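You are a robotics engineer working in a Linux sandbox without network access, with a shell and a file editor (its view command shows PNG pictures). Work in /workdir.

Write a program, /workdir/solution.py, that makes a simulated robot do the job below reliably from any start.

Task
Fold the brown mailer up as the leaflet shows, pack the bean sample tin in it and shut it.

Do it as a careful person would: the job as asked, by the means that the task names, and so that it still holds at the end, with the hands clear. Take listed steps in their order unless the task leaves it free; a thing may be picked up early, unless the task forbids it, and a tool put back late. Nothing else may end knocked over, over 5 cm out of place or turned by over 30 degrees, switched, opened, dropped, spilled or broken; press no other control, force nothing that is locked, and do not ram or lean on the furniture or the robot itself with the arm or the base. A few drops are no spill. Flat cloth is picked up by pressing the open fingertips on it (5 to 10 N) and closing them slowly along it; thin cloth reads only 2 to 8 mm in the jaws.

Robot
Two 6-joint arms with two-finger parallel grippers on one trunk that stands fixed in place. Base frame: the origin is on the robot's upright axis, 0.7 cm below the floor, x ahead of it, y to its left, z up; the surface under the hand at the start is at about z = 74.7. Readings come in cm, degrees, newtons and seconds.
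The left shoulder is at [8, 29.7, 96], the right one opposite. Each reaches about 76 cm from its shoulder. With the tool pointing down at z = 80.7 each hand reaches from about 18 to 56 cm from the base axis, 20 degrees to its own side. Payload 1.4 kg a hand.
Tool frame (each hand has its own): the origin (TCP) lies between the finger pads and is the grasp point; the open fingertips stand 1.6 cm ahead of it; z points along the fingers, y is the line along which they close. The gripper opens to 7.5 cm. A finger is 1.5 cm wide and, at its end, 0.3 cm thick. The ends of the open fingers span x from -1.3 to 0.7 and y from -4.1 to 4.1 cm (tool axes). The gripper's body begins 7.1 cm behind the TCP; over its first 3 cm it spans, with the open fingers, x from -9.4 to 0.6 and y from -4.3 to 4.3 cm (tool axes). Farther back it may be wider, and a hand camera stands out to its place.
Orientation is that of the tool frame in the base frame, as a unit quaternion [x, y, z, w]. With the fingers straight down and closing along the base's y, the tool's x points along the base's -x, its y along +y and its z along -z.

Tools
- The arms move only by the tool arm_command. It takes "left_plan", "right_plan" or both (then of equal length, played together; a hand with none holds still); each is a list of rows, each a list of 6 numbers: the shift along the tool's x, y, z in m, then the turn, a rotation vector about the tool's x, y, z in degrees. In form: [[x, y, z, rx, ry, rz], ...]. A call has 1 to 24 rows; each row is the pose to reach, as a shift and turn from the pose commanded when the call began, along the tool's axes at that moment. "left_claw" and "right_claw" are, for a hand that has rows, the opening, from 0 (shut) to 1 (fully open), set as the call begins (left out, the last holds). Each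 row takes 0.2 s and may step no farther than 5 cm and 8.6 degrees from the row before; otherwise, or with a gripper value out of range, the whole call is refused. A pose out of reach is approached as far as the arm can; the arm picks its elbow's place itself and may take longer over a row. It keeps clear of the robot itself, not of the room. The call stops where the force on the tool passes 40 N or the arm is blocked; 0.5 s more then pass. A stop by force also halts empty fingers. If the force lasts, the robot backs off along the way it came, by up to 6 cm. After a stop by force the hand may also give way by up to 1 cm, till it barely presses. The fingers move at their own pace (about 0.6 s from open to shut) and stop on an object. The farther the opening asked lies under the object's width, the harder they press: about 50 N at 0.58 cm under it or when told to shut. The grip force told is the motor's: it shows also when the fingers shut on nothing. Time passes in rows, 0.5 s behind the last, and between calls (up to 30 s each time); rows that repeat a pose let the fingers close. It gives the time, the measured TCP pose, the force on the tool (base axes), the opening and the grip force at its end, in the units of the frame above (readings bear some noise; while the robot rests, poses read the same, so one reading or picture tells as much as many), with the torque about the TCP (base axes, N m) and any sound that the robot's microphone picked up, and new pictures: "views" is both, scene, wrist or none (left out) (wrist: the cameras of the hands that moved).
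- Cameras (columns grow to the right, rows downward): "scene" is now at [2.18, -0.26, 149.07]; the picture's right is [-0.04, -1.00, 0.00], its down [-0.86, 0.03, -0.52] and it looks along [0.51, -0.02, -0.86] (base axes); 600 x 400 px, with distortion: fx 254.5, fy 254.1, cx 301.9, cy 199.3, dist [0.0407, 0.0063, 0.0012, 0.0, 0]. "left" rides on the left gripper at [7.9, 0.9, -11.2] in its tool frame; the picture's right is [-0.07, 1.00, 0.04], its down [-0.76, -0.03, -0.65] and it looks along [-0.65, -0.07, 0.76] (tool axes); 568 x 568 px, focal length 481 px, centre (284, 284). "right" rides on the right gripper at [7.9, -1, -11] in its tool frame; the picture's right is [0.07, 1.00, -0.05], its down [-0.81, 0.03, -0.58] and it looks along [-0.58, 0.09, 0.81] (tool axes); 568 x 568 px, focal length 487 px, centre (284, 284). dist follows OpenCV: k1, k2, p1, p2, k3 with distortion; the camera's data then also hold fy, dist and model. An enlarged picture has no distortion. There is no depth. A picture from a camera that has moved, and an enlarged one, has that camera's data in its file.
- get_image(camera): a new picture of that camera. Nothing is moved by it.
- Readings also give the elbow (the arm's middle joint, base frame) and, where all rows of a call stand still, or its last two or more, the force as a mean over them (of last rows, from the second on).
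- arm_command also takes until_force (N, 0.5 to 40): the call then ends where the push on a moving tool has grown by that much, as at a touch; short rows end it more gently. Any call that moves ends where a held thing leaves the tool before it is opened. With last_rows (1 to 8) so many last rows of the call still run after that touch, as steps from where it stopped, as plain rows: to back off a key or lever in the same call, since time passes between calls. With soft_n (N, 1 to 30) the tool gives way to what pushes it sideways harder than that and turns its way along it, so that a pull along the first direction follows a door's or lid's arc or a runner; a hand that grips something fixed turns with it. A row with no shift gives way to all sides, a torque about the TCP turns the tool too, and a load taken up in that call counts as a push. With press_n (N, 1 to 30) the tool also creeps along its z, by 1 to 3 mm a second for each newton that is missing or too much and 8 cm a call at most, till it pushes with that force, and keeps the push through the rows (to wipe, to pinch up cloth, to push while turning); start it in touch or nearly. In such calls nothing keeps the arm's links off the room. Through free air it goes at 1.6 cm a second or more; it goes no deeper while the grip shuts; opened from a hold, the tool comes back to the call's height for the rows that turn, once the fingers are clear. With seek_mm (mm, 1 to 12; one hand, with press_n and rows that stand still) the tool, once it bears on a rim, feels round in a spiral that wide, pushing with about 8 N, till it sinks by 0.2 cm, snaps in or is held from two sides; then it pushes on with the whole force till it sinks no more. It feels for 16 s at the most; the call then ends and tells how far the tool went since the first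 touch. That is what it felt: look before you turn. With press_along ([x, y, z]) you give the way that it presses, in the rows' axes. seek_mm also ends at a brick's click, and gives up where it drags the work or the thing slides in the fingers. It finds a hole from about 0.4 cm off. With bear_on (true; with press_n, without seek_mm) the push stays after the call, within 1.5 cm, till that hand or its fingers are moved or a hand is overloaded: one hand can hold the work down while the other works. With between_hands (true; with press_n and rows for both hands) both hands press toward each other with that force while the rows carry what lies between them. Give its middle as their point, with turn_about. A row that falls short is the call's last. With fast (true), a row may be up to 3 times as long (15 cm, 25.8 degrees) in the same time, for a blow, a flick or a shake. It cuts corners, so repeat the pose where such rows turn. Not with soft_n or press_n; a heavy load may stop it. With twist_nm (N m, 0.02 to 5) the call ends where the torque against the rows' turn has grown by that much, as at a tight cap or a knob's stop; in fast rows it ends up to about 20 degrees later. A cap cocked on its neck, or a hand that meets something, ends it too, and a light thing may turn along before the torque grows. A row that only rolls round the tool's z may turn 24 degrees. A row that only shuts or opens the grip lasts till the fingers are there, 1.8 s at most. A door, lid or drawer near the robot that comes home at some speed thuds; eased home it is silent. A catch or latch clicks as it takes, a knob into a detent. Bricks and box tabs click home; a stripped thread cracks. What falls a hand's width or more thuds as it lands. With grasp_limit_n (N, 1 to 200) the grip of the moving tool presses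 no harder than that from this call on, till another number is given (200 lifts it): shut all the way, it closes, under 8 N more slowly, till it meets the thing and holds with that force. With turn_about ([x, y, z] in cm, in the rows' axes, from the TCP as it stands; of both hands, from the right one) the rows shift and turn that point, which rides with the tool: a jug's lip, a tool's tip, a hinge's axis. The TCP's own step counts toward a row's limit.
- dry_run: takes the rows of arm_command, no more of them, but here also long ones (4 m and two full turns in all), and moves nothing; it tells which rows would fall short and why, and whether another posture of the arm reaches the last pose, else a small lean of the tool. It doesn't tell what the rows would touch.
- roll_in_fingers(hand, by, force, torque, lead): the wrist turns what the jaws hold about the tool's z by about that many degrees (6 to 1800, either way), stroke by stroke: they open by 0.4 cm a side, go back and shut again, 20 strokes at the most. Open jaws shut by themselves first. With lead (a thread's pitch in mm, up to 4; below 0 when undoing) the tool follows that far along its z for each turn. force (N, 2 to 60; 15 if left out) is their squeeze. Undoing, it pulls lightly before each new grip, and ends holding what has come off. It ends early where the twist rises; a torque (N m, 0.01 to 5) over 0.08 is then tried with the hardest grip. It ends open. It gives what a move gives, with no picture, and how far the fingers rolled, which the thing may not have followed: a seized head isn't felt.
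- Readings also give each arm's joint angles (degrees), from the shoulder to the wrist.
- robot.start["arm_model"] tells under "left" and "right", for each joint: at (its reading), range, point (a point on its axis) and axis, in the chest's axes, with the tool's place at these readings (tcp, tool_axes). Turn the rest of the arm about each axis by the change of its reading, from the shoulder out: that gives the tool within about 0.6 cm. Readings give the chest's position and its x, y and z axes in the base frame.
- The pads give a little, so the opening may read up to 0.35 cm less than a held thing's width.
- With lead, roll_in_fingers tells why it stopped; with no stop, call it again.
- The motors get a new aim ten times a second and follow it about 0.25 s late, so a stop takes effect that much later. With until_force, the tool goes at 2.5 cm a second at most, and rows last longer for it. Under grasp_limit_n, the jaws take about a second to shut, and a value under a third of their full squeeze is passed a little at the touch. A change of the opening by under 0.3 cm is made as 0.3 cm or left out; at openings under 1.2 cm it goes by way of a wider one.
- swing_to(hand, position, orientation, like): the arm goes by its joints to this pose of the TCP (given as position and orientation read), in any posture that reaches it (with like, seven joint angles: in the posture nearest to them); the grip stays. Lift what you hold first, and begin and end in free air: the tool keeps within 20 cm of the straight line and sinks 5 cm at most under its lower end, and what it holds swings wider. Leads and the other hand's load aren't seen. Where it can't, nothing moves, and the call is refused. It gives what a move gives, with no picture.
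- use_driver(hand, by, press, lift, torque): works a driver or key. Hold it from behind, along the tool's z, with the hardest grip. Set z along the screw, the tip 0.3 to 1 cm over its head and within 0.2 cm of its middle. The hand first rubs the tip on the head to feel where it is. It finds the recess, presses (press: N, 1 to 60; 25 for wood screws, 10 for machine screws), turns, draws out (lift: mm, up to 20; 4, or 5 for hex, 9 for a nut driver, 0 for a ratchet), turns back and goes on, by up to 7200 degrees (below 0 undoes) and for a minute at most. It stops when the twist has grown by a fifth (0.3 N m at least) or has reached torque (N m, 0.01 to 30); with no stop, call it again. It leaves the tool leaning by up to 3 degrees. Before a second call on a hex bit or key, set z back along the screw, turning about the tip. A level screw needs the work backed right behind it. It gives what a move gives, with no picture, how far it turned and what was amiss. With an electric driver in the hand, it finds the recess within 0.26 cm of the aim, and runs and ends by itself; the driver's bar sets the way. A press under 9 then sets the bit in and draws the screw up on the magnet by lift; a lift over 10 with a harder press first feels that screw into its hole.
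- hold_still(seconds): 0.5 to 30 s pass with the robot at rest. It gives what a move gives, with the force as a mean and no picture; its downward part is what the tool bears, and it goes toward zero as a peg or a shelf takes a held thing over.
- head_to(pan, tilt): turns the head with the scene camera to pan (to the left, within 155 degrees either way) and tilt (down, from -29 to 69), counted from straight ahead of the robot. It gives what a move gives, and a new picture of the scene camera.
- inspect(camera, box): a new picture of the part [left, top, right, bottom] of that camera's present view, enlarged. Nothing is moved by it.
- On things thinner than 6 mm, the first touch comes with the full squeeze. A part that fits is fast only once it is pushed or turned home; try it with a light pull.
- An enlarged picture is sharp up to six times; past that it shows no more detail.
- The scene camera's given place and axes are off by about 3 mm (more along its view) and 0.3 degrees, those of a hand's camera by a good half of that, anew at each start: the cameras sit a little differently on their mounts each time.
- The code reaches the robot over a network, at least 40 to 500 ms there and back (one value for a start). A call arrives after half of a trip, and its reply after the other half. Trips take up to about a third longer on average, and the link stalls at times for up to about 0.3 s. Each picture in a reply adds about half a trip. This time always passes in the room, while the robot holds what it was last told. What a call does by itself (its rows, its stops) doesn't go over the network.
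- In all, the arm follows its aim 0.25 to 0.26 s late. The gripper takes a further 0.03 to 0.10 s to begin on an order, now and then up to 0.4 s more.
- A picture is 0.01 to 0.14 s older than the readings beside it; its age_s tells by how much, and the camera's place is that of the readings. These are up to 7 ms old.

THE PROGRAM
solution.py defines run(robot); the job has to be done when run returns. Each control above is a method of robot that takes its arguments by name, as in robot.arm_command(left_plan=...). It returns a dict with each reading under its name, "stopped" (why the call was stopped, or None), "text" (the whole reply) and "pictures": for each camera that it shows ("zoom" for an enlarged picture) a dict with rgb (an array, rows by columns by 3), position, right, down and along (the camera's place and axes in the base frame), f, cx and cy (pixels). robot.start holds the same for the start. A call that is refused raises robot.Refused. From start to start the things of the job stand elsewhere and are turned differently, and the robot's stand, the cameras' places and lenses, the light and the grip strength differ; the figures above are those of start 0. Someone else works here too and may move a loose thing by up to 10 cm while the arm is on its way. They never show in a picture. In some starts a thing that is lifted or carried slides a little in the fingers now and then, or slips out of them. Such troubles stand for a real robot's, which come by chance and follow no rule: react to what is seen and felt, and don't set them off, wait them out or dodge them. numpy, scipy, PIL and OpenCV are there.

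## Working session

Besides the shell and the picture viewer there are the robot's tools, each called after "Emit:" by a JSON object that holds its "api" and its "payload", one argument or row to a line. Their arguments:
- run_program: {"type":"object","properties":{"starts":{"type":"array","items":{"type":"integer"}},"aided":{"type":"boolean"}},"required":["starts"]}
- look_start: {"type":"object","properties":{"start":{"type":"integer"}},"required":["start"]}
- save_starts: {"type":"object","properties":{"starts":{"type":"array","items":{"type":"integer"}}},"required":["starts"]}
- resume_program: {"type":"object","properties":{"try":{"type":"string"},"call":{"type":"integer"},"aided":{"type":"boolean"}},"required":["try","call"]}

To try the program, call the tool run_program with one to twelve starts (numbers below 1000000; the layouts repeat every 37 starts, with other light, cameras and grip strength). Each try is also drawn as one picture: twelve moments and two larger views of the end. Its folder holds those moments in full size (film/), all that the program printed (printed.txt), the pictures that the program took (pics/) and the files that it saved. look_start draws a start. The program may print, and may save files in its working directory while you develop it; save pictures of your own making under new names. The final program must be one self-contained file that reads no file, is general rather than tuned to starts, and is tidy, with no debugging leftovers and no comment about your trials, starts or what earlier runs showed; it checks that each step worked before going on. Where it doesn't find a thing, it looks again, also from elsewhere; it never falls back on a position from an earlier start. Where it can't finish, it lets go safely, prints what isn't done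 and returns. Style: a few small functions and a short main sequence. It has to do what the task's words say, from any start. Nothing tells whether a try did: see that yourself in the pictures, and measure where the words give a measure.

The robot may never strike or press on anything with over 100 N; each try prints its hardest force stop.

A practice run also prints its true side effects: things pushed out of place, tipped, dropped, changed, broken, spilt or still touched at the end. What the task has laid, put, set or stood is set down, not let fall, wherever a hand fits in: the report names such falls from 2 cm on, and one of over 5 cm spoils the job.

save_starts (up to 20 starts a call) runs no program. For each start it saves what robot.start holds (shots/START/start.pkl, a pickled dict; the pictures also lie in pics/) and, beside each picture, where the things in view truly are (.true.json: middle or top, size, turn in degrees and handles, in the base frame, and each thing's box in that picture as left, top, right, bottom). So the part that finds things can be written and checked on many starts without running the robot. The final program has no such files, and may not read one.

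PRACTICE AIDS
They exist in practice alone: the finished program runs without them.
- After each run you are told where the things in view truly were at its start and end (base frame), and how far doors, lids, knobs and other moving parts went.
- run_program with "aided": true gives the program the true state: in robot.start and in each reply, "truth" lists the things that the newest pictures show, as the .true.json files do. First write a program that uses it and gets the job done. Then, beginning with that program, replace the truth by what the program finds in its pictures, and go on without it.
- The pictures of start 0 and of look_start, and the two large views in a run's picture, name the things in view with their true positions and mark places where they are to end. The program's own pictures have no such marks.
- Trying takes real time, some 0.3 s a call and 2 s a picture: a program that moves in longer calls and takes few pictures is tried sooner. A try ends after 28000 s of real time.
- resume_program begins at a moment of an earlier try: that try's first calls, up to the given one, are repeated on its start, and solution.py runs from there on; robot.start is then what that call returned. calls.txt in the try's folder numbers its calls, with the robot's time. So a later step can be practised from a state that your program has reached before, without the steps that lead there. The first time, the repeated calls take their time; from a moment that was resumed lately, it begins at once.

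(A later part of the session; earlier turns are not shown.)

```bash
cd /workdir && cat m4_wision.py m5_bench.py m6_tidy.py
```

```text
NAMES = list(PANELS)
CHAINS = [('back', 'lid', -1.4), ('lid', 'tuck', -2), ('right outer', 'right inner', -1.6), ('left outer', 'left inner', -1.6)]


def make_rim_pieces():
    """The ends of short pieces of all panels' rims, and the panel that each belongs to."""
    rims = [rim_points(panel.corners) for panel in PANELS.values()]
    return (np.concatenate([np.stack([rim, np.roll(rim, -1, 0)], 1) for rim in rims]),
            np.repeat(range(len(rims)), list(map(len, rims))))


RIM_PIECES, RIM_OWNERS = make_rim_pieces()


def in_sight(points, eye, R, t):
    """Which points no panel hides from the eye, with the panels turned by R and shifted by t."""
    points, eye = (points - t[:, None]) @ R, (eye - t[:, None]) @ R
    share = points[..., 2:] - CARD / 2
    share /= points[..., 2:] - eye[..., 2:]
    cells = np.int32(np.clip(points[..., :2] + share * (eye - points)[..., :2] + 40, 0, 79) * 25)
    hit = BLANK_MAP[cells[..., 1], cells[..., 0]] == np.arange(len(R))[:, None] + 1
    return ~(hit & (share[..., 0] > .005)).any(0)


def likeness(pic, arms):
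    """A function that tells how well a mailer's outline and edges agree with this picture, around the arms."""
    light = np.log(blur(pic['rgb'], .8) + 6)
    brown = light[..., 0] - light[..., 2]
    free = np.ones_like(brown)
    for *centre, radius in arms:
        depth = (centre - pic['position']) @ pic['along']
        cv2.circle(free, np.int32(project(pic, np.array(centre))), int((radius + .6) * pic['f'] / depth), 0, -1)
    low, high = np.percentile(brown, [40, 97])
    for _ in range(3):
        low, high = (np.median(brown[(brown > (low + high) / 2) == side]) for side in (False, True))
    card = np.clip((2 * brown - low - high) / (high - low) * 1.5, -free, 1)
    down, across = np.gradient(light[..., 0]) * (signed_distance(card > .2) < -2)
    edges = np.sqrt([blur((cos(a) * down - sin(a) * across) ** 2, .8) for a in range(0, 180, 30)])
    edges = np.tanh((edges - 2 * np.median(edges[:, card > .5])).clip(0) / EDGE_STRENGTH).reshape(6, -1)

    def score(mailer):
        R, t = mailer.frames()
        ends = RIM_PIECES @ R[RIM_OWNERS].transpose(0, 2, 1) + t[RIM_OWNERS, None]
        skin = CARD / 2 * R[RIM_OWNERS, :, 2]
        a, b, *faces = np.int32(16 * project(pic, mailer.world(np.array([*ends.swapaxes(0, 1), ends[:, 0] + skin,
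                                                                          ends[:, 0] - skin]))))
        shape, lines = np.zeros((2, *card.shape), np.uint8)
        for face, k in product(faces, range(len(R))):
            cv2.fillPoly(shape, [face[RIM_OWNERS == k]], 1, shift=4)
        slopes = np.round(atan(*(b - a).T[::-1]) / 30) % 6
        seen = in_sight(ends.mean(1), mailer.local(pic['position']), R, t)
        for k in range(6):
            cv2.polylines(lines, np.stack([a, b], 1)[seen & (slopes == k)], False, k + 1, 2, shift=4)
        drawn = np.flatnonzero(lines > 0)
        return ((cv2.mean(card, shape)[0] * cv2.countNonZero(shape) + EDGE_WEIGHT * edges[lines.flat[drawn] - 1, drawn].sum())
                * (norm(pic['position'] - mailer.place[:3]) * 0 + 85 / pic['f']) ** 2 + ends[..., 2].clip(max=0).sum())
    return score


EDGE_STRENGTH, EDGE_WEIGHT = .05, 2


def fit_mailer(score, guess, loose):
    """The mailer that scores best near the guess, by its place and the angles of the loose creases."""
    def changed(x):
        return Mailer(guess.place + [x[0] / 6, x[1] / 6, 0, x[2] / 2],
                      {**guess.folds, **{name: guess.folds[name] + by for name, by in zip(loose, x[3:])}})

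    def merit(x):
        mailer = changed(x)
        if not -60 < min(mailer.folds.values()) <= max(mailer.folds.values()) < 125:
            return -np.inf
        return score(mailer) - .2 * np.log1p((x[3:] / 6) ** 2).sum()
    ways = list(np.eye(3 + len(loose)))
    ways += [ways[3 + loose.index(a)] + k * ways[3 + loose.index(b)] for a, b, k in CHAINS if a in loose and b in loose]

    def climb(x, stages):
        best = merit(x)
        for step, count, some in stages:
            for way in some:
                best, x = max([(best, x)] + [(merit(x + k * step * way), x + k * step * way)
                                             for k in range(-count, count + 1) if k], key=lambda pair: pair[0])
        return best, x
    starts = [climb(0 * ways[0], [(9, 6, ways[:3])] * 3 + [(2, 3, ways[:3])] * 2)[1]]
    starts += [0 * ways[0]] * int(norm(starts[0]) > 3)
    stages = [(4, 3, ways[3:]), (2, 2, ways), (5, 20, ways[3:]), (2, 3, ways), (4, 5, ways[3:]), (2, 2, ways)]
    _, x = max((climb(x, stages) for x in starts), key=lambda pair: pair[0])
    return changed(climb(x, [(1, 2, ways), (.5, 1, ways)] * 2)[1])

# ---------------------------------------------------------------- the bench

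PARKED = np.array([-60, -15, 95, 72, 90, 0])


class Bench(Rig):
    """The robot with all that it knows of the table, the leaflet, the mailer and the tin."""

    def __init__(self, robot):
        super().__init__(robot)
        self.mailer = Mailer([0, 0, TABLE_GUESS, 0])
        self.tin = self.edge = self.wide = self.holder = self.grip = None
        self.fence, self.locked = NOTHING, set()
        self.random = np.random.default_rng(0)

    def inland(self, points):
        """How far points lie from the table's edge."""
        return (points @ self.edge[0] - self.edge[1]).min(-1)

    def things(self):
        return np.vstack([self.fence, tin_balls(self.tin), self.mailer.balls()])

    def other(self, arm):
        return self.left if arm is self.right else self.right

    def room(self, arm, pose, things, touching=False):
        """The least distance of the arm from these things, the robot's mount and the table."""
        balls = arm.balls(pose)
        _, _, z, r = balls.T
        return min(ball_gap(balls, things), mount_gap(balls), (z - r)[r > 1.2 * touching].min() - self.mailer.place[2])

    def route(self, arm, goal):
        """A way through free air, even in the joints, with detours as far as they are needed."""
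        other = self.other(arm)
        things = np.vstack([self.things(), other.body() + [0, 0, 0, 2]])
        ends = np.array([arm.link_angles(), arm.angles_for(goal)[0]])
        rooms = [min(3, self.room(arm, pose, things) - .3) for pose in (arm.pose(), goal)]
        for attempt in range(600):
            detour = self.random.normal(size=(2, 6)) * [1, 1, 1, 1, .6, 1] + [0, -1, 0, 0, 0, 0]
            knots = np.linspace(*ends, 4) + np.pad(detour, ((1, 1), (0, 0))) * min(attempt / 5, 25)
            knots[1:3] = np.clip(knots[1:3], JOINT_LOW + [8, 8, 40, 8, 8, 8], JOINT_HIGH - 8)
            way = [arm.corrected(q, arm.errors) for a, b in zip(knots, knots[1:])
                   for q in np.linspace(a, b, int(max(abs(b - a) / [3, 3, 3, 5, 5, 6])) + 2)[1:]]
            if all(arm.angles_for(pose)[1] > 0 and self.room(arm, pose, things) >
                   min(3, *(r + norm(pose.p - end.p) / 6 for r, end in zip(rooms, (way[0], goal)))) for pose in way):
                return way
        raise Failed(f'the {arm.name} hand finds no free way')

    def travel(self, arm, goal, gap=None, **options):
        if gap is not None and abs(gap - arm.gap) > .3:
            self.move({arm: [arm.goal]}, gap=gap)
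        if not self.move({arm: self.route(arm, goal)}, step=4.4, **options):
            raise Failed(f'the {arm.name} hand was stopped on its way')

    def park(self, *arms):
        for arm in arms:
            if max(abs(arm.q - PARKED)) > 6:
                self.travel(arm, arm.corrected(PARKED, arm.errors))
            if arm.unsure:
                self.swing(arm, Pose(*forward(arm.side, PARKED)[:2]))

    def look_wide(self, pan=12, tilt=56):
        self.wide = self.take(self.robot.head_to(pan=pan, tilt=tilt))['pictures']['scene']
        return self.wide

    def look_close(self, point, width):
        half = np.array([width / 2, width / 3])
        middle = np.clip(project(self.wide, point), half, [600, 400] - half)
        box = np.r_[middle - half, middle + half].astype(int).tolist()
        self.seen = self.robot.inspect(camera='scene', box=box)
        return self.seen['pictures']['zoom']


GAZES = (12, 56), (-15, 56), (35, 58), (10, 45)


def find_blank(bench, height_spread=.001):
    for gaze in GAZES:
        place = spot_blank(bench.look_wide(*gaze), bench.mailer.place[2])
        if place is not None:
            place, support = fit_blank(bench.look_close(Mailer(place).world(6 * V), 240), place, height_spread)
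            if support > 120:
                bench.mailer = Mailer(place)
                return
    raise Failed('the flat mailer was not found')


def survey(bench):
    """Find the blank, the table's edge, the leaflet and the tin."""
    bench.move({arm: [Pose(*forward(arm.side, q)[:2]) for q in np.linspace(arm.q, [arm.q[0], *PARKED[1:]], 4)]
                for arm in bench.arms}, step=4)
    bench.park(*bench.arms)
    find_blank(bench, 1.5)
    bench.edge, bench.fence = map_table(bench.wide, bench.mailer)
    find_tin(bench)


def find_tin(bench):
    for gaze in GAZES:
        place = spot_tin(bench.look_wide(*gaze), bench.mailer.place[2])
        bench.tin = None if place is None else fit_tin(bench.look_close(place[:3] + TIN[2] * Z, 102), place)
        if bench.tin is not None:
            return
    raise Failed('the tin was not found')


def viewpoints(bench, arm, count):
    """Poses, as unlike each other as can be, from which the hand's camera sees corners of the blank."""
    things, found = bench.things(), []
    for _ in range(1500):
        lean, tilt, roll, distance = bench.random.uniform([-5, -10, -110, 25], [35, 50, 110, 32])
        R = turn(-lean * V) @ turn(-arm.side * tilt * U) @ axes(-Z, -U) @ turn(roll * Z)
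        corner = bench.mailer.world(bench.random.choice([[17, -8, 0], [17, 8, 0], [12, 14, 0], [10, 25, 0]])
                                    * [bench.random.choice([-1, 1]), 1, 1])
        pose = Pose(corner - R @ ([7.9, 0, -12.7] + distance * unit([-.4, 0, 1])), R)
        q, margin = arm.angles_for(pose)
        if margin > 10 and bench.inland(corner) > 5 and corner[0] > 26 and bench.room(arm, pose, things) > 4:
            found.append((q / [15, 20, 25, 25, 20, 50], pose))
    chosen = [min(found, key=lambda view: norm(view[0] - np.mean([q for q, _ in found], 0)))]
    while len(chosen) < count:
        chosen.append(max(found, key=lambda view: min(norm(view[0] - q) for q, _ in chosen)))
    return [pose for _, pose in chosen[:1] + sorted(chosen[1:], key=lambda view: view[0][5])]


def calibrate(bench, arm, count):
    """Learn how the arm truly stands at its readings, from its camera's pictures of the flat blank."""
    rests = []
    for pose in viewpoints(bench, arm, count):
        bench.travel(arm, pose)
        bench.take(bench.robot.hold_still(seconds=.5))
        rests.append((arm.q, arm.lag()))
        arm.views.append(take_view(arm, bench.mailer, bench.robot.get_image(camera=arm.name)['pictures'][arm.name]))
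    arm.learn_friction(rests)
    agreeing = fit_arm(arm)
    print('  calibrated', arm.name, agreeing, len(arm.views))
    bench.park(arm)
    return agreeing


# ---------------------------------------------------------------- making room

LEFT_HAND_ROOM = np.array([[-27, 17, 13, 4], [-26, 20, 21, 4], [-33.6, 2.4, 7.6, 2], [-38, 0, 16, 4], [-35, -2, 8, 4]])
RIGHT_HAND_ROOM = np.array([[28, -2, 2, 7], [33, -2, 2, 7]])


def placed(mailer, balls):
    return np.column_stack([mailer.world(balls[:, :3]), balls[:, 3]])


def choose_station(bench):
    """Where the blank should lie: on the table, in reach of both arms, and with room beside the leaflet."""
    def cost(place):
        mailer = Mailer(place)
        *inland, brink = bench.inland(mailer.world(np.array([[17, 0, 0], [11, -7, 0], [-18, -10, 0], [24, -1.5, 0]])))
        lacks = [2.5 - ball_gap(mailer.footprint(), bench.fence), 3 - ball_gap(placed(mailer, LEFT_HAND_ROOM), bench.fence),
                 3 - min(inland), (3 - max(brink, -brink * .8 if brink > -3 else 2.4)) / 2]
        return np.sum(np.clip(lacks, 0, None) ** 2) + np.sum(((mailer.place - [41, 5, place[2], -90]) / [2, 9, 1, 5]) ** 2)
    return np.array(min(product((40, 41, 42), range(-7, 17), [bench.mailer.place[2]], (-93, -90, -88)), key=cost))


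def slide_path(start, goal, clearance):
    """Places along the table from start to goal, by a detour if the straight way has too little clearance."""
    def path(shift, share):
        via = (start + goal) / 2 + [*shift, 0, share * (goal[3] - start[3])]
        return np.vstack([np.linspace(start, via, 6)[:-1], np.linspace(via, goal, 6)])
    wanted = min(1.5, clearance(start), clearance(goal)) - .5
    return first_good((path(*option) for option in product(sorted(product(range(-12, 13, 4), repeat=2), key=norm), (0, .4, -.4))),
                      lambda places: min(map(clearance, places)) - wanted + 1)


def blank_path(bench, station, things):
    return slide_path(bench.mailer.place, station,
                      lambda place: min(ball_gap(Mailer(place).footprint(), things), bench.inland(place[:3]) - 9))


def sliding(places, spot, R, force):
    """The poses of a fingertip that bears on a spot of a thing and slides it through these places."""
    points = np.array([Mailer(place).world(np.array(spot)) for place in places])
    pulls = [NIL, *(.42 * step / max(norm(step), .02) for step in np.diff(points, axis=0))]
    return ([Pose(points[0] + 3 * Z, R), Pose(points[0], R)] + [Pose(p, R, force * (pull - Z)) for p, pull in zip(points, pulls)]
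            + [Pose(points[-1], R, -force * Z), Pose(points[-1], R), Pose(points[-1] + 3 * Z, R)])


def way_ease(bench, arm, way):
    things = np.vstack([bench.fence, bench.mailer.balls()])
    return min(min(arm.angles_for(pose)[1] / 10, bench.room(arm, pose, things, True) / 2.5, bench.inland(pose.p) / 2)
               for pose in way[::2])


def slide(bench, ways):
    for arm, way in ways.items():
        bench.travel(arm, way[0], 0)
    if not bench.move(ways, 1.):
        raise Failed('a hand was stopped while it slid something')
    bench.park(*ways)


def drag_blank(bench, station):
    """Press both hands on the blank and slide it a part of its way to the station."""
    places = blank_path(bench, station, bench.things())
    places = places[abs(places[:, 3] - places[0, 3]) < 42]
    spots = [(u, v, CARD) for u, v in [*product((0, 7, -7), (0, 9.5, 19, -9.5, 28)), *product((14, -14, 21, -21), [0])]]

    def ways(arm):
        found = [first_good((sliding(places, spot, axes(turn(-90 * Z) @ slant(-20 * arm.side, front), -U), 12)
                             for front in (15, 0, 30)), lambda way: way_ease(bench, arm, way)) for spot in spots]
        return [(way, min(1, way_ease(bench, arm, way))) for way in found]

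    def merit(pair):
        (left, a), (right, b) = pair
        gap = min(ball_gap(bench.left.balls(left[k]), bench.right.balls(right[k])) for k in (0, -1))
        return (30 * min(a, b, gap / 9) - abs(norm(left[1].p - right[1].p) - 22)
                - norm(bench.mailer.local((left[1].p + right[1].p) / 2) - 5 * V) / 2)
    (left, _), (right, _) = best = max(product(*map(ways, bench.arms)), key=merit)
    print('  drag', places[-1], bench.mailer.local(left[1].p), bench.mailer.local(right[1].p), round(merit(best)))
    slide(bench, {bench.left: left, bench.right: right})


def slide_tin(bench, keep_out):
    """Press a fingertip on the tin and slide it towards the right arm, to a place outside these balls."""
    card = np.vstack([bench.mailer.footprint(), bench.fence])
    goals = [np.array([x, y, *bench.tin[2:]]) for x, y in product(range(30, 76, 2), range(-44, 16, 2))]
    goals = [goal for goal in goals if bench.inland(tin_balls(goal)[:, :3]).min() > 3 and ball_gap(tin_balls(goal), keep_out) > 1.5]
    goals.sort(key=lambda goal: abs(norm(goal[:2] - shoulder(-1)[:2]) - 42) + norm(goal - bench.tin) / 2)

    def ways():
        for goal in goals[:40:4]:
            places = slide_path(bench.tin, goal, lambda place: min(ball_gap(tin_balls(place), card), bench.inland(place[:3]) - 3))
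            for lean, arm, roll in product((15, 30, 45, 58), bench.arms[::-1], (0, 80, -80)):
                out = unit((places[5, :3] - shoulder(arm.side)) * (U + V))
                yield arm, sliding(places, TIN[2] * Z, axes(sin(lean) * out - cos(lean) * Z, -out) @ turn(roll * Z), 10)
    arm, way = first_good(ways(), lambda option: way_ease(bench, *option) / 1.5)
    print('  slide', arm.name, way[1].p, way[-2].p, way[0].R[:, 2], round(way_ease(bench, arm, way), 1))
    slide(bench, {arm: way})
```

```bash
cd /workdir && cat m6_skills.py m9_main.py xd.py x6.py
```

```text
# ---------------------------------------------------------------- handling card

def tip(point, z, x=-V, force=NIL):
    return Pose(np.array(point, float), axes(z, x), np.array(force, float))


def slant(right, front=0):
    """The way the fingers point when the hand leans so far to the right and to the front."""
    return unit([-sin(right) * cos(front), sin(front), -cos(right) * cos(front)])


def shifted(pose, by, force=NIL):
    return Pose(pose.p + by, pose.R, np.array(force, float))


def reach(bench, arm, pose, gap=0):
    bench.travel(arm, bench.mailer.hand(pose), gap)


def bracing(grip, pose):
    """The holding hand's pose that takes up half of the other hand's sideways push."""
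    return grip._replace(force=grip.force - .55 * pose.force * (U + V))


def stroke(bench, arm, poses, step=1., **options):
    """Lead a hand through poses that are given in the mailer's axes."""
    ways = {arm: poses}
    if bench.grip is not None:
        ways[bench.other(arm)] = [bracing(bench.grip, pose) for pose in poses]
    if not bench.move({arm: list(map(bench.mailer.hand, way)) for arm, way in ways.items()}, step, **options):
        raise Failed(f'the {arm.name} hand was stopped')


def withdraw(bench, arm, *shifts):
    """Stop pushing, and go by these shifts along the mailer's axes."""
    now = Pose(bench.mailer.local(arm.pose().p), turn(-bench.mailer.place[3] * Z) @ arm.pose().R)
    stroke(bench, arm, [shifted(now, by) for by in np.cumsum([NIL, *shifts], 0)], 1.5)


def first_good(options, ease):
    """The first of these options whose ease reaches 1, or else the best one."""
    tried = []
    for option in options:
        tried.append((ease(option), option))
        if tried[-1][0] >= 1:
            break
    return max(tried, key=lambda pair: pair[0])[1]


def hold(bench, arm, spots, way, force, swept=NOTHING):
    """Press the card down at one of these spots, clear of the other hand's way."""
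    other, hand = bench.other(arm), bench.mailer.hand
    hardest = max(way, key=lambda pose: norm(pose.force[:2]))
    way = list(map(hand, way))
    passing = np.vstack([other.balls(pose) for pose in (way + other.commands(way))[::2]]) + [0, 0, 0, 1]
    things = np.vstack([bench.things(), swept, passing])

    def ease(grip):
        commands = arm.commands([hand(grip), hand(bracing(grip, hardest))])
        margin = min(arm.angles_for(hand(grip))[1], *(inverse(arm.side, *c[:2])[1] for c in commands)) / 4 - 1
        if margin < 0 or bench.inland(hand(grip).p) < 1.5 or max(norm(c.p - hand(grip).p) for c in commands) > 13.5:
            return -9
        balls = np.vstack([arm.balls(c) for c in commands])
        room = min(1, margin, bench.room(arm, hand(grip), things, True), ball_gap(balls, passing), mount_gap(balls))
        return room - 4 * (1 + grip.force[2] / force)
    grip = first_good((tip((*spot, CARD)[:3], slant(-arm.side * right, front), turn(roll * Z) @ -V, -force * share * Z)
                       for share, spot, right, front, roll in
                       product((1, .8, .65), spots, (15, 30, 45), (10, 25, -10), (0, 30, -30, 60, -60, 90, -90))), ease)
    print('  hold', grip.p[:2], grip.R[:, 2], grip.R[:, 0], grip.force[2], round(ease(grip), 1))
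    bear_down(bench, arm, grip)


def bear_down(bench, arm, grip):
    reach(bench, arm, shifted(grip, 2.5 * Z))
    stroke(bench, arm, [shifted(grip, NIL), grip])
    bench.holder, bench.grip = arm, grip


def pinching(bench):
    return bench.grip is not None and bench.grip.p[1] < -5


def let_go(bench):
    arm, grip, pinched = bench.holder, bench.grip, pinching(bench)
    bench.holder = bench.grip = None
    if pinched:
        stroke(bench, arm, [shifted(grip, NIL)], gap=3)
    withdraw(bench, arm, -6 * grip.R[:, 2] if pinched else 3 * Z)


Edge = namedtuple('Edge', 'panel spot R push bend')


def prying(mailer, edge, angle, extra=0):
    bend = edge.bend * min(1, angle / 18) + extra
    return pushing(mailer, edge.panel, angle, (*edge.spot, 0), edge.R, bend, edge.push)


def pry(bench, arm, edge, top):
    """Butt the fingertips against a panel's free edge and carry it up by friction. Gives the angle reached."""
    mailer, out = bench.mailer, PANELS[edge.panel].out
    start = prying(mailer, edge, 0)
    seat = Z if bench.inland(mailer.world(start.p)) > 0 else Z / 8
    reach(bench, arm, shifted(start, 1.8 * out + 3 * Z))
    stroke(bench, arm, [shifted(start, off * out, -down * seat - inward * out) for off, down, inward in
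                        ((1.2, 0, 0), (1.2, 4, 0), (.1, 4, 7), (.1, 8, 3), (.1, 6, edge.push), (0, 0, edge.push))], .7)
    reached, extra = -9, 1
    while extra < 8:
        finger = mailer.local(arm.pose().p)
        angle = mailer.angle_of(edge.panel, finger)
        miss = (finger - prying(mailer, edge, angle).p) @ out
        print('%.0f' % angle, end=' ')
        if abs(miss) > 1.5:
            break
        reached, extra = angle, extra + .5 * (angle < reached + 1)
        if reached > top:
            break
        stroke(bench, arm, [prying(mailer, edge, max(angle, 0) + 4, extra)], .15)
    withdraw(bench, arm, (3 + 6 * (1 - cos(min(reached, 90)))) * out)
    note(bench, 'pried')
    return reached


def levering(state, edge, depth=1.6):
    """The pose with the fingertips under a panel's lifted edge, and from upright on against its outer face."""
    rim, (along, up) = state.folded(edge.panel, np.array([*edge.spot, 0])), state.ways(edge.panel)
    down = edge.R[:, 2] - max(0, edge.R[:, 2] @ up) * up
    point = rim + np.clip(rim[2] - .2, .5, depth) * unit(down) - .3 * up
    return Pose(point, edge.R, edge.bend * up - edge.push * along)


def get_under(bench, arm, edge):
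    """Bring the fingertips under a panel's lifted edge."""
    out, start = PANELS[edge.panel].out, levering(bench.mailer, edge)
    start = shifted(start, (max(.4, start.p[2] - .5) - start.p[2]) * Z)
    reach(bench, arm, shifted(start, 2.2 * out + 2 * Z))
    stroke(bench, arm, [shifted(start, 1.5 * out), shifted(start, NIL, -3 * out)], .7)
    note(bench, 'under', arm)


def pushing(mailer, name, angle, point, R, force, inward=0):
    """The pose that pushes on this point of a panel when that is folded so far."""
    mailer = mailer.bent(name, angle)
    along, up = mailer.ways(name)
    return Pose(mailer.folded(name, np.array(point, float)), R, force * up - inward * along)


def touching(mailer, name, spot, R, force=0):
    """The pose at which the shut fingers, with their tips over this spot of a panel's face, just touch it."""
    frame = mailer.folded(name, np.array([spot, NIL, U, V, -Z if spot[2] else Z]))
    point, ways = frame[0], frame[2:] - frame[1]
    balls = SHUT_HAND[:, :3] @ (ways @ R).T + (*spot[:2], 0)
    aside = (balls[:, :2] @ RIMS[name][:, :2].T + RIMS[name][:, 2]).max(1, initial=0)
    over = aside < SHUT_HAND[:, 3]
    off = max(balls[over, 2] + np.sqrt(SHUT_HAND[over, 3] ** 2 - aside[over] ** 2))
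    return Pose(point - off * ways[2], R, force * ways[2]), off


def cheapest_path(costs, steps):
    """One choice from each row of costs, such that they are least together with the steps between them."""
    total, links = costs[0], []
    for row in costs[1:]:
        links.append((total + steps).argmin(1))
        total = (total + steps).min(1) + row
    path = [total.argmin()]
    for link in links[::-1]:
        path.insert(0, link[path[0]])
    return path


def plan_fold(bench, arm, name, spot, states, forces):
    """Poses that push on a spot of a panel through these states of the mailer, with the hand clear of all else."""
    hands = np.array([axes(slant(-arm.side * out, front), -V + Z) @ turn(roll * Z) for out, front, roll in
                      product(range(-15, 61, 15), range(-15, 61, 15), range(-120, 121, 20))])

    def cost(state, R, things):
        pose, off = touching(state, name, spot, R)
        margin = arm.angles_for(state.hand(pose))[1]
        if margin < 6 or off > 4 or pose.p[2] < .2:
            return 99
        return off + max(0, 18 - margin) / 5 + 2 * max(0, 2 - bench.room(arm, state.hand(pose), things, True))
    costs, other = [], bench.other(arm)
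    for state in states:
        things = np.vstack([bench.fence, tin_balls(bench.tin), state.balls(set(PANELS) - set(family(name))), other.body()])
        costs.append([cost(state, R, things) for R in hands])
    path = cheapest_path(np.array(costs), 4 * np.expm1(3 - np.einsum('aij,bij->ab', hands, hands)))
    print('  plan', name, np.array([row[k] for row, k in zip(costs, path)]), [(k // 78 * 15 - 15, k // 13 % 6 * 15 - 15, k % 13 * 20 - 120) for k in map(int, path[::len(path) // 2 - 1 or 1])])
    return [touching(state, name, spot, hands[k], force)[0] for state, k, force in zip(states, path, forces)]


Sweep = namedtuple('Sweep', 'name angles way')


def plan_sweep(bench, arm, name, spot, top, force, by=None, give=None):
    """Plan to fold a crease to the top angle by a spot of its panel, or of the one named, while others give way."""
    mailer, rest = bench.mailer, bench.mailer.folds[name]
    lead = np.copysign(15, top - rest)
    angles = np.linspace(rest - lead, top, int(abs(top - rest) / 14) + 3)
    loads = np.clip((angles - rest) / lead, 0, 1)
    states = [mailer.bent(name, angle) for angle in angles]
    for state, load, (kin, stiffness) in ((*pair, item) for pair in zip(states, loads) for item in (give or {}).items()):
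        p, _, push = touching(state, by or name, spot, np.eye(3), force * load)[0]
        lever = state.folded(by or name, np.array(spot)) - state.folded(kin, PANELS[kin].hinge)
        state.folds[kin] += np.cross(lever, push) @ np.cross(*state.ways(kin)) / stiffness
    return Sweep(name, angles, plan_fold(bench, arm, by or name, spot, states, force * loads))


def sweep(bench, arm, plan, rest):
    """Push a panel as planned, let it spring back to its rest, and draw the fingers off it."""
    name, angles, way = plan
    reach(bench, arm, shifted(way[0], -4 * way[0].R[:, 2]))
    stroke(bench, arm, way)
    press_home(bench, arm, way[-1])
    note(bench, 'top', arm)
    back = way[max(0, np.argmin(abs(angles - rest)) - 1):]
    stroke(bench, arm, [shifted(pose, NIL) for pose in back[::-1]] + [shifted(back[0], -4 * back[0].R[:, 2])], 1.5)
    bench.mailer.folds[name] = rest
    note(bench, 'swept')


def press_home(bench, arm, pose):
    """Push harder till the fingers have got to this pose."""
    for _ in range(3):
        short = (pose.p - bench.mailer.local(arm.pose().p)) @ unit(pose.force)
        print('  short %.2f' % short, end='')
        if short < .15:
            break
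        pose = pose._replace(force=pose.force * (1 + .35 * min(short, 1)))
        stroke(bench, arm, [pose])


def follow(bench, arm, way):
    """Go through poses one by one, and push harder or softer wherever the fingers trail or run ahead."""
    extra = NIL
    for pose in way:
        for _ in range(4):
            stroke(bench, arm, [shifted(pose, NIL, pose.force + extra)], .5)
            miss = (pose.p - bench.mailer.local(arm.pose().p)) * (V + Z)
            extra = np.clip(extra + np.clip(miss, -1, 1), -3, 3)
            if norm(miss) < .5:
                break
        note(bench, 'follow %s' % extra, arm)


# ---------------------------------------------------------------- the job

def look(bench):
    """Take the free hands out of the way and see how the mailer stands."""
    if bench.holder and not pinching(bench):
        let_go(bench)
    bench.park(*(arm for arm in bench.arms if arm is not bench.holder))
    loose = [name for name in NAMES[1:] if name not in bench.locked]
    pic = bench.look_close(bench.mailer.world(3 * V + 5 * Z), 180)
    score = likeness(pic, np.vstack([arm.balls(arm.pose()) for arm in bench.arms]))
    bench.mailer = checked(bench, pic, fit_mailer(score, bench.mailer, loose))


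def recover(bench):
    """Let go of everything, and take both hands away."""
    for _ in range(3):
        try:
            for arm in sorted(bench.arms, key=lambda arm: arm is bench.holder):
                if arm is bench.holder:
                    let_go(bench)
                elif bench.room(arm, arm.pose(), bench.things()) < 3:
                    bench.move({arm: [shifted(arm.pose(), -back * arm.pose().R[:, 2]) for back in (0, 0, 0, 6)]}, 1.5,
                               gap=arm.gap + 1.5 * (arm.gap > .1))
                arm.load = NOTHING
            bench.park(*bench.arms)
            return
        except (Failed, bench.robot.Refused) as trouble:
            print('While letting go:', trouble)


def ensure(bench, aim, done, step, tries=3, check=look, needed=True):
    """Do a step and check it, again and again till its aim is reached."""
    for _ in range(tries):
        if done():
            return
        begin(bench, aim)
        try:
            step()
            check(bench)
        except (Failed, bench.robot.Refused) as trouble:
            print(f'Trying to {aim}: {trouble}')
            recover(bench)
            check(bench)
    if needed and not done():
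        raise Failed(f'could not {aim}')


def fold(bench, name, low, step, *args, high=125, unless=lambda: False, **options):
    ensure(bench, f'fold the {name}', lambda: unless() or low < bench.mailer.folds[name] < high,
           lambda: step(bench, *args), **options)


def make_room(bench):
    survey(bench)
    for arm in bench.arms:
        calibrate(bench, arm, 5)
    station = choose_station(bench)
    keep_out = np.vstack([*(Mailer(place).footprint()[::2] for place in blank_path(bench, station, bench.fence)[2:]),
                          Mailer(station).footprint() + [0, 0, 0, 1.5], placed(Mailer(station), RIGHT_HAND_ROOM)])
    print('station', station, 'blank', bench.mailer.place, 'tin', bench.tin, 'edge %.0f %.0f' % (atan(*bench.edge[0][1::-1, 0]), bench.edge[1][0]))
    ensure(bench, 'slide the tin aside', lambda: ball_gap(tin_balls(bench.tin), keep_out) > -.5,
           lambda: slide_tin(bench, keep_out), 4, find_tin)
    ensure(bench, 'turn the blank to face the robot', lambda: max(abs(bench.mailer.place - station) / [.9, 1.2, 9, 2]) < 1,
           lambda: drag_blank(bench, station), 8, find_blank)
    find_blank(bench, 1.5)
    for arm in bench.arms:
        arm.views = []
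        calibrate(bench, arm, 11)


def raise_walls(bench):
    def past(name, angle):
        return lambda: bench.mailer.folds[name] > angle
    fold(bench, 'left front ear', 9, lift_ear, unless=past('front', 12), tries=4)
    fold(bench, 'front', 14, lift_front)
    fold(bench, 'front', 40, raise_front)
    fold(bench, 'left wing', 9, lift_wing, unless=past('back', 20), tries=4)
    fold(bench, 'back', 22, lift_lid)
    fold(bench, 'back', 55, swing_lid)
    fold(bench, 'back', 80, raise_back)


def fold_side(bench, arm):
    outer, top, inner = family(arm.name + ' outer')
    fold(bench, arm.name + ' back ear', 78, fold_ear, arm, 'back')
    if arm is bench.right:
        ensure(bench, 'hold the front wall upright', lambda: pinching(bench), lambda: pinch_front(bench))
    fold(bench, arm.name + ' front ear', 78, fold_ear, arm, 'front')
    if arm is bench.right:
        fold(bench, 'back', 86, nudge_back, needed=False)
    else:
        fold(bench, 'left wing', -40, flatten_wing, high=5, needed=False)
    fold(bench, inner, 10, lift_inner, arm, tries=4)
    fold(bench, outer, 32, raise_side, arm)
    fold(bench, outer, 80, roll_side, arm, tries=1)
    if bench.holder:
        let_go(bench)
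    bench.park(*bench.arms)
    seat_side(bench, arm)
    bench.locked |= {'front', 'back', arm.name + ' front ear', arm.name + ' back ear', outer, top, inner}
    bench.mailer.folds.update(dict.fromkeys(bench.locked, 90))
    look(bench)


def pack(bench):
    def check(bench):
        look(bench)
        find_tin(bench)
    find_tin(bench)
    ensure(bench, 'pack the tin', lambda: norm(bench.mailer.local(bench.tin[:3])) < 5, lambda: pack_tin(bench), 7, check)
    bench.packed, bench.tin = bench.mailer.local(bench.tin[:3]), None


def shut(bench):
    for arm in bench.arms[::-1]:
        fold(bench, arm.name + ' wing', 80, fold_wing, arm)
    fold(bench, 'lid', 30, lower_lid)
    fold(bench, 'tuck', 80, tuck_in)
    fold(bench, 'lid', 85, press_lid)

# ---- dev helpers
import pickle, time, os
np.set_printoptions(precision=1, suppress=True, linewidth=200)
_take = Rig.take
def take(self, reply):
    for l in reply['text'].split('\n'):
        if not l.startswith(('t:', 'left_', 'right_', 'chest', 'head', 'stops so')) and 'joints allow' not in l and 'pics/' not in l: print('  >>', l[:130])
    track(self, reply.get('truth'))
    return _take(self, reply)
Rig.take = take
class Count:
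    def __init__(s, robot, n=0): s.r, s.n, s.start, s.Refused = robot, n, robot.start, robot.Refused
    def __getattr__(s, k):
        def f(**kw):
            r = getattr(s.r, k)(**kw); s.n += 1; return r
        return f
def short(n): return n.replace('brown mailer', '').replace(' wall', '').replace('lid wing', 'wing').replace(' flap', '').strip()
def true_place(truth):
    T = {short(t['name']): t for t in truth}; m = T.get('')
    if m is None: return None
    A = [(0, 0)]; B = [m['centre'][:2]]
    for n in ('front', 'back', 'left outer', 'right outer'):
        if n in T: A += [PANELS[n].hinge[:2]]; B += [T[n]['pivot'][:2]]
    A = np.array(A) @ [1, 1j]; B = np.array(B) @ [1, 1j]
    a = np.angle(((B - B.mean()) * np.conj(A - A.mean())).sum() + 10 * np.exp(1j * np.radians(m['yaw']))); o = B.mean() - A.mean() * np.exp(1j * a)
    return np.array([o.real, o.imag, m['centre'][2], np.degrees(a), m['tilt']])
SHOTS = []
USE_TRUTH = True
QUIET = True
def track(b, T):
    if not T: return
    if not hasattr(b, 'tf'): b.tf = dict.fromkeys(PANELS, 0.); b.tp = None; b.shown = dict(b.tf)
    b.fresh = set()
    for t in T:
        if 'now' in t and short(t['name']) in PANELS: b.tf[short(t['name'])] = t['now']; b.fresh.add(short(t['name']))
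    p = true_place(T)
    if p is not None and (b.tp is None or len(b.fresh) > 4 or norm(p - b.tp) > .7): b.tp = p
def changes(b):
    o = ''
    for n, v in b.tf.items():
        if abs(v - b.shown[n]) > 2.5: o += '%s=%.0f ' % (sh(n), v); b.shown[n] = v
    return o
def sh(n): return n.replace('left ', 'L').replace('right ', 'R').replace(' ear', 'E')
_print = print
def print(*a, **k):
    with open('full.txt', 'a') as f: _print(*a, **k, file=f)
    if not QUIET or str(a[0]).startswith(('EXC', 'Trying', 'While', 'Not', 'END')): _print(*a, **k)
def note(b, tag='', arm=None):
    if not hasattr(b, 'bias'): return
    o = ''
    if arm: o += '%s tip %s err %s m%d ' % (arm.name[0], b.mailer.local(arm.pose().p), b.mailer.local(arm.pose().p) - b.mailer.local(arm.goal.p), arm.angles_for(arm.goal)[1])
    d = b.tp[:4] + b.bias - b.mailer.place
    if norm(d[:3]) > .3 or abs(d[3]) > 1 or b.tp[4]: o += 'MOVED %s tilt %d ' % (d, b.tp[4])
    print('  ', b.robot.n, tag, o + changes(b))
def checked(b, pic, seen):
    if not hasattr(b, 'bias'):
        SHOTS.append((b.robot.n, pic, None, None, np.vstack([a.balls(a.pose()) for a in b.arms]), b.mailer.place, dict(b.mailer.folds), set(b.locked)))
        print('  SEE', len(SHOTS) - 1, seen.place, ' '.join('%s=%.0f' % (sh(n), v) for n, v in seen.folds.items() if abs(v) > 4 and n not in b.locked)); return seen
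    track(b, b.seen.get('truth')); tr = Mailer(b.tp[:4] + b.bias, b.tf); tr.place[2] = seen.place[2]
    SHOTS.append((b.robot.n, pic, tr.place.copy(), dict(b.tf), np.vstack([a.balls(a.pose()) for a in b.arms]), b.mailer.place, dict(b.mailer.folds), set(b.locked)))
    print('  LOOK', len(SHOTS) - 1, 'moved', (tr.place - b.mailer.place)[[0, 1, 3]], changes(b), '| vision', (seen.place - tr.place)[[0, 1, 3]],
          ' '.join('%s %.0f/%.0f' % (sh(n), seen.folds[n], v) for n, v in b.tf.items() if abs(seen.folds[n] - v) > 4.5 and n not in b.locked))
    tr.folds.update(dict.fromkeys(b.locked, 90))
    return tr if USE_TRUTH else seen
def begin(b, aim):
    if hasattr(b, 'tf') and not hasattr(b, 'bias') and aim.startswith('fold'): b.bias = b.mailer.place - b.tp[:4]; print('bias', b.bias)
    print('##', b.robot.n, aim, '%.0fs' % (time.time() - T0)); save(b, 'c%d' % b.robot.n)
T0 = time.time()
def save(b, name):
    r = b.robot; b.robot = None; st = dict(b.__dict__); st['arms'] = [{**a.__dict__, 'views': []} for a in b.arms]; st['holder'] = b.holder and b.holder.name; st['seen'] = None; st['mailer'] = b.mailer.__dict__; del st['left'], st['right']
    pickle.dump((r.n, st), open(name + '.ck', 'wb')) if False else open(name + '.ck', 'wb').write(pickle.dumps((r.n, plain(st)))); b.robot = r
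def plain(x):
    if isinstance(x, Pose): return ('POSE', *x)
    if isinstance(x, dict): return {k: plain(v) for k, v in x.items()}
    if isinstance(x, list): return [plain(v) for v in x]
    return x
def restore(robot, path):
    n, st = pickle.load(open('/workdir/runs/' + path + '.ck', 'rb')); b = Bench(Count(robot, n))
    for a, d in zip(b.arms, st.pop('arms')): a.__dict__.update({k: Pose(*v[1:]) if isinstance(v, tuple) else v for k, v in d.items()})
    b.mailer.__dict__.update(st.pop('mailer')); del st['robot']; b.__dict__.update(st)
    if b.grip is not None: b.grip = Pose(*b.grip[1:]); b.holder = getattr(b, b.holder)
    return b
def run(robot):
    try: main(robot)
    except Exception as e:
        import traceback; print('EXC', repr(e), [(f.name, f.lineno) for f in traceback.extract_tb(e.__traceback__)][1:])
    print('END %.0fs' % (time.time() - T0)); robot.head_to(pan=-150, tilt=-25)
    pickle.dump(SHOTS, open('shots.pkl', 'wb')); pickle.dump(LOG, open('log.pkl', 'wb'))
_send = Rig.send
def send(self, commands, options):
    n = max(map(len, commands.values())); P = [commands.get(a, [a.command] * n) for a in self.arms]
    g = [ball_gap(self.left.balls(l), self.right.balls(r)) for l, r in zip(*P)]; k = int(np.argmin(g))
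    if g[k] < 1:
        A, B = self.left.balls(P[0][k]), self.right.balls(P[1][k]); G = cdist(A[:, :3], B[:, :3]) - A[:, 3:] - B[:, 3]
        print('  ARMS %.1f' % g[k], *np.unravel_index(G.argmin(), G.shape))
    for a in commands:
        q, m = min((inverse(a.side, *c[:2]) for c in commands[a]), key=lambda t: t[1])
        if m < 1: print('  LIMIT', a.name, q)
    ok = _send(self, commands, options)
    for a in commands: LOG.append((a.side, ok, a.q, inverse(a.side, *commands[a][-1][:2])[0], commands[a][-1].force, self.reply[a.name + '_ft_force'], self.reply[a.name + '_torque'], a.pose().p - a.goal.p))
    return ok
LOG = []
Rig.send = send
def main(robot):
    b=Bench(Count(robot));L,R=b.arms
    make_room(b);raise_walls(b);fold_side(b,R);fold_side(b,L);pack(b);shut(b)
```

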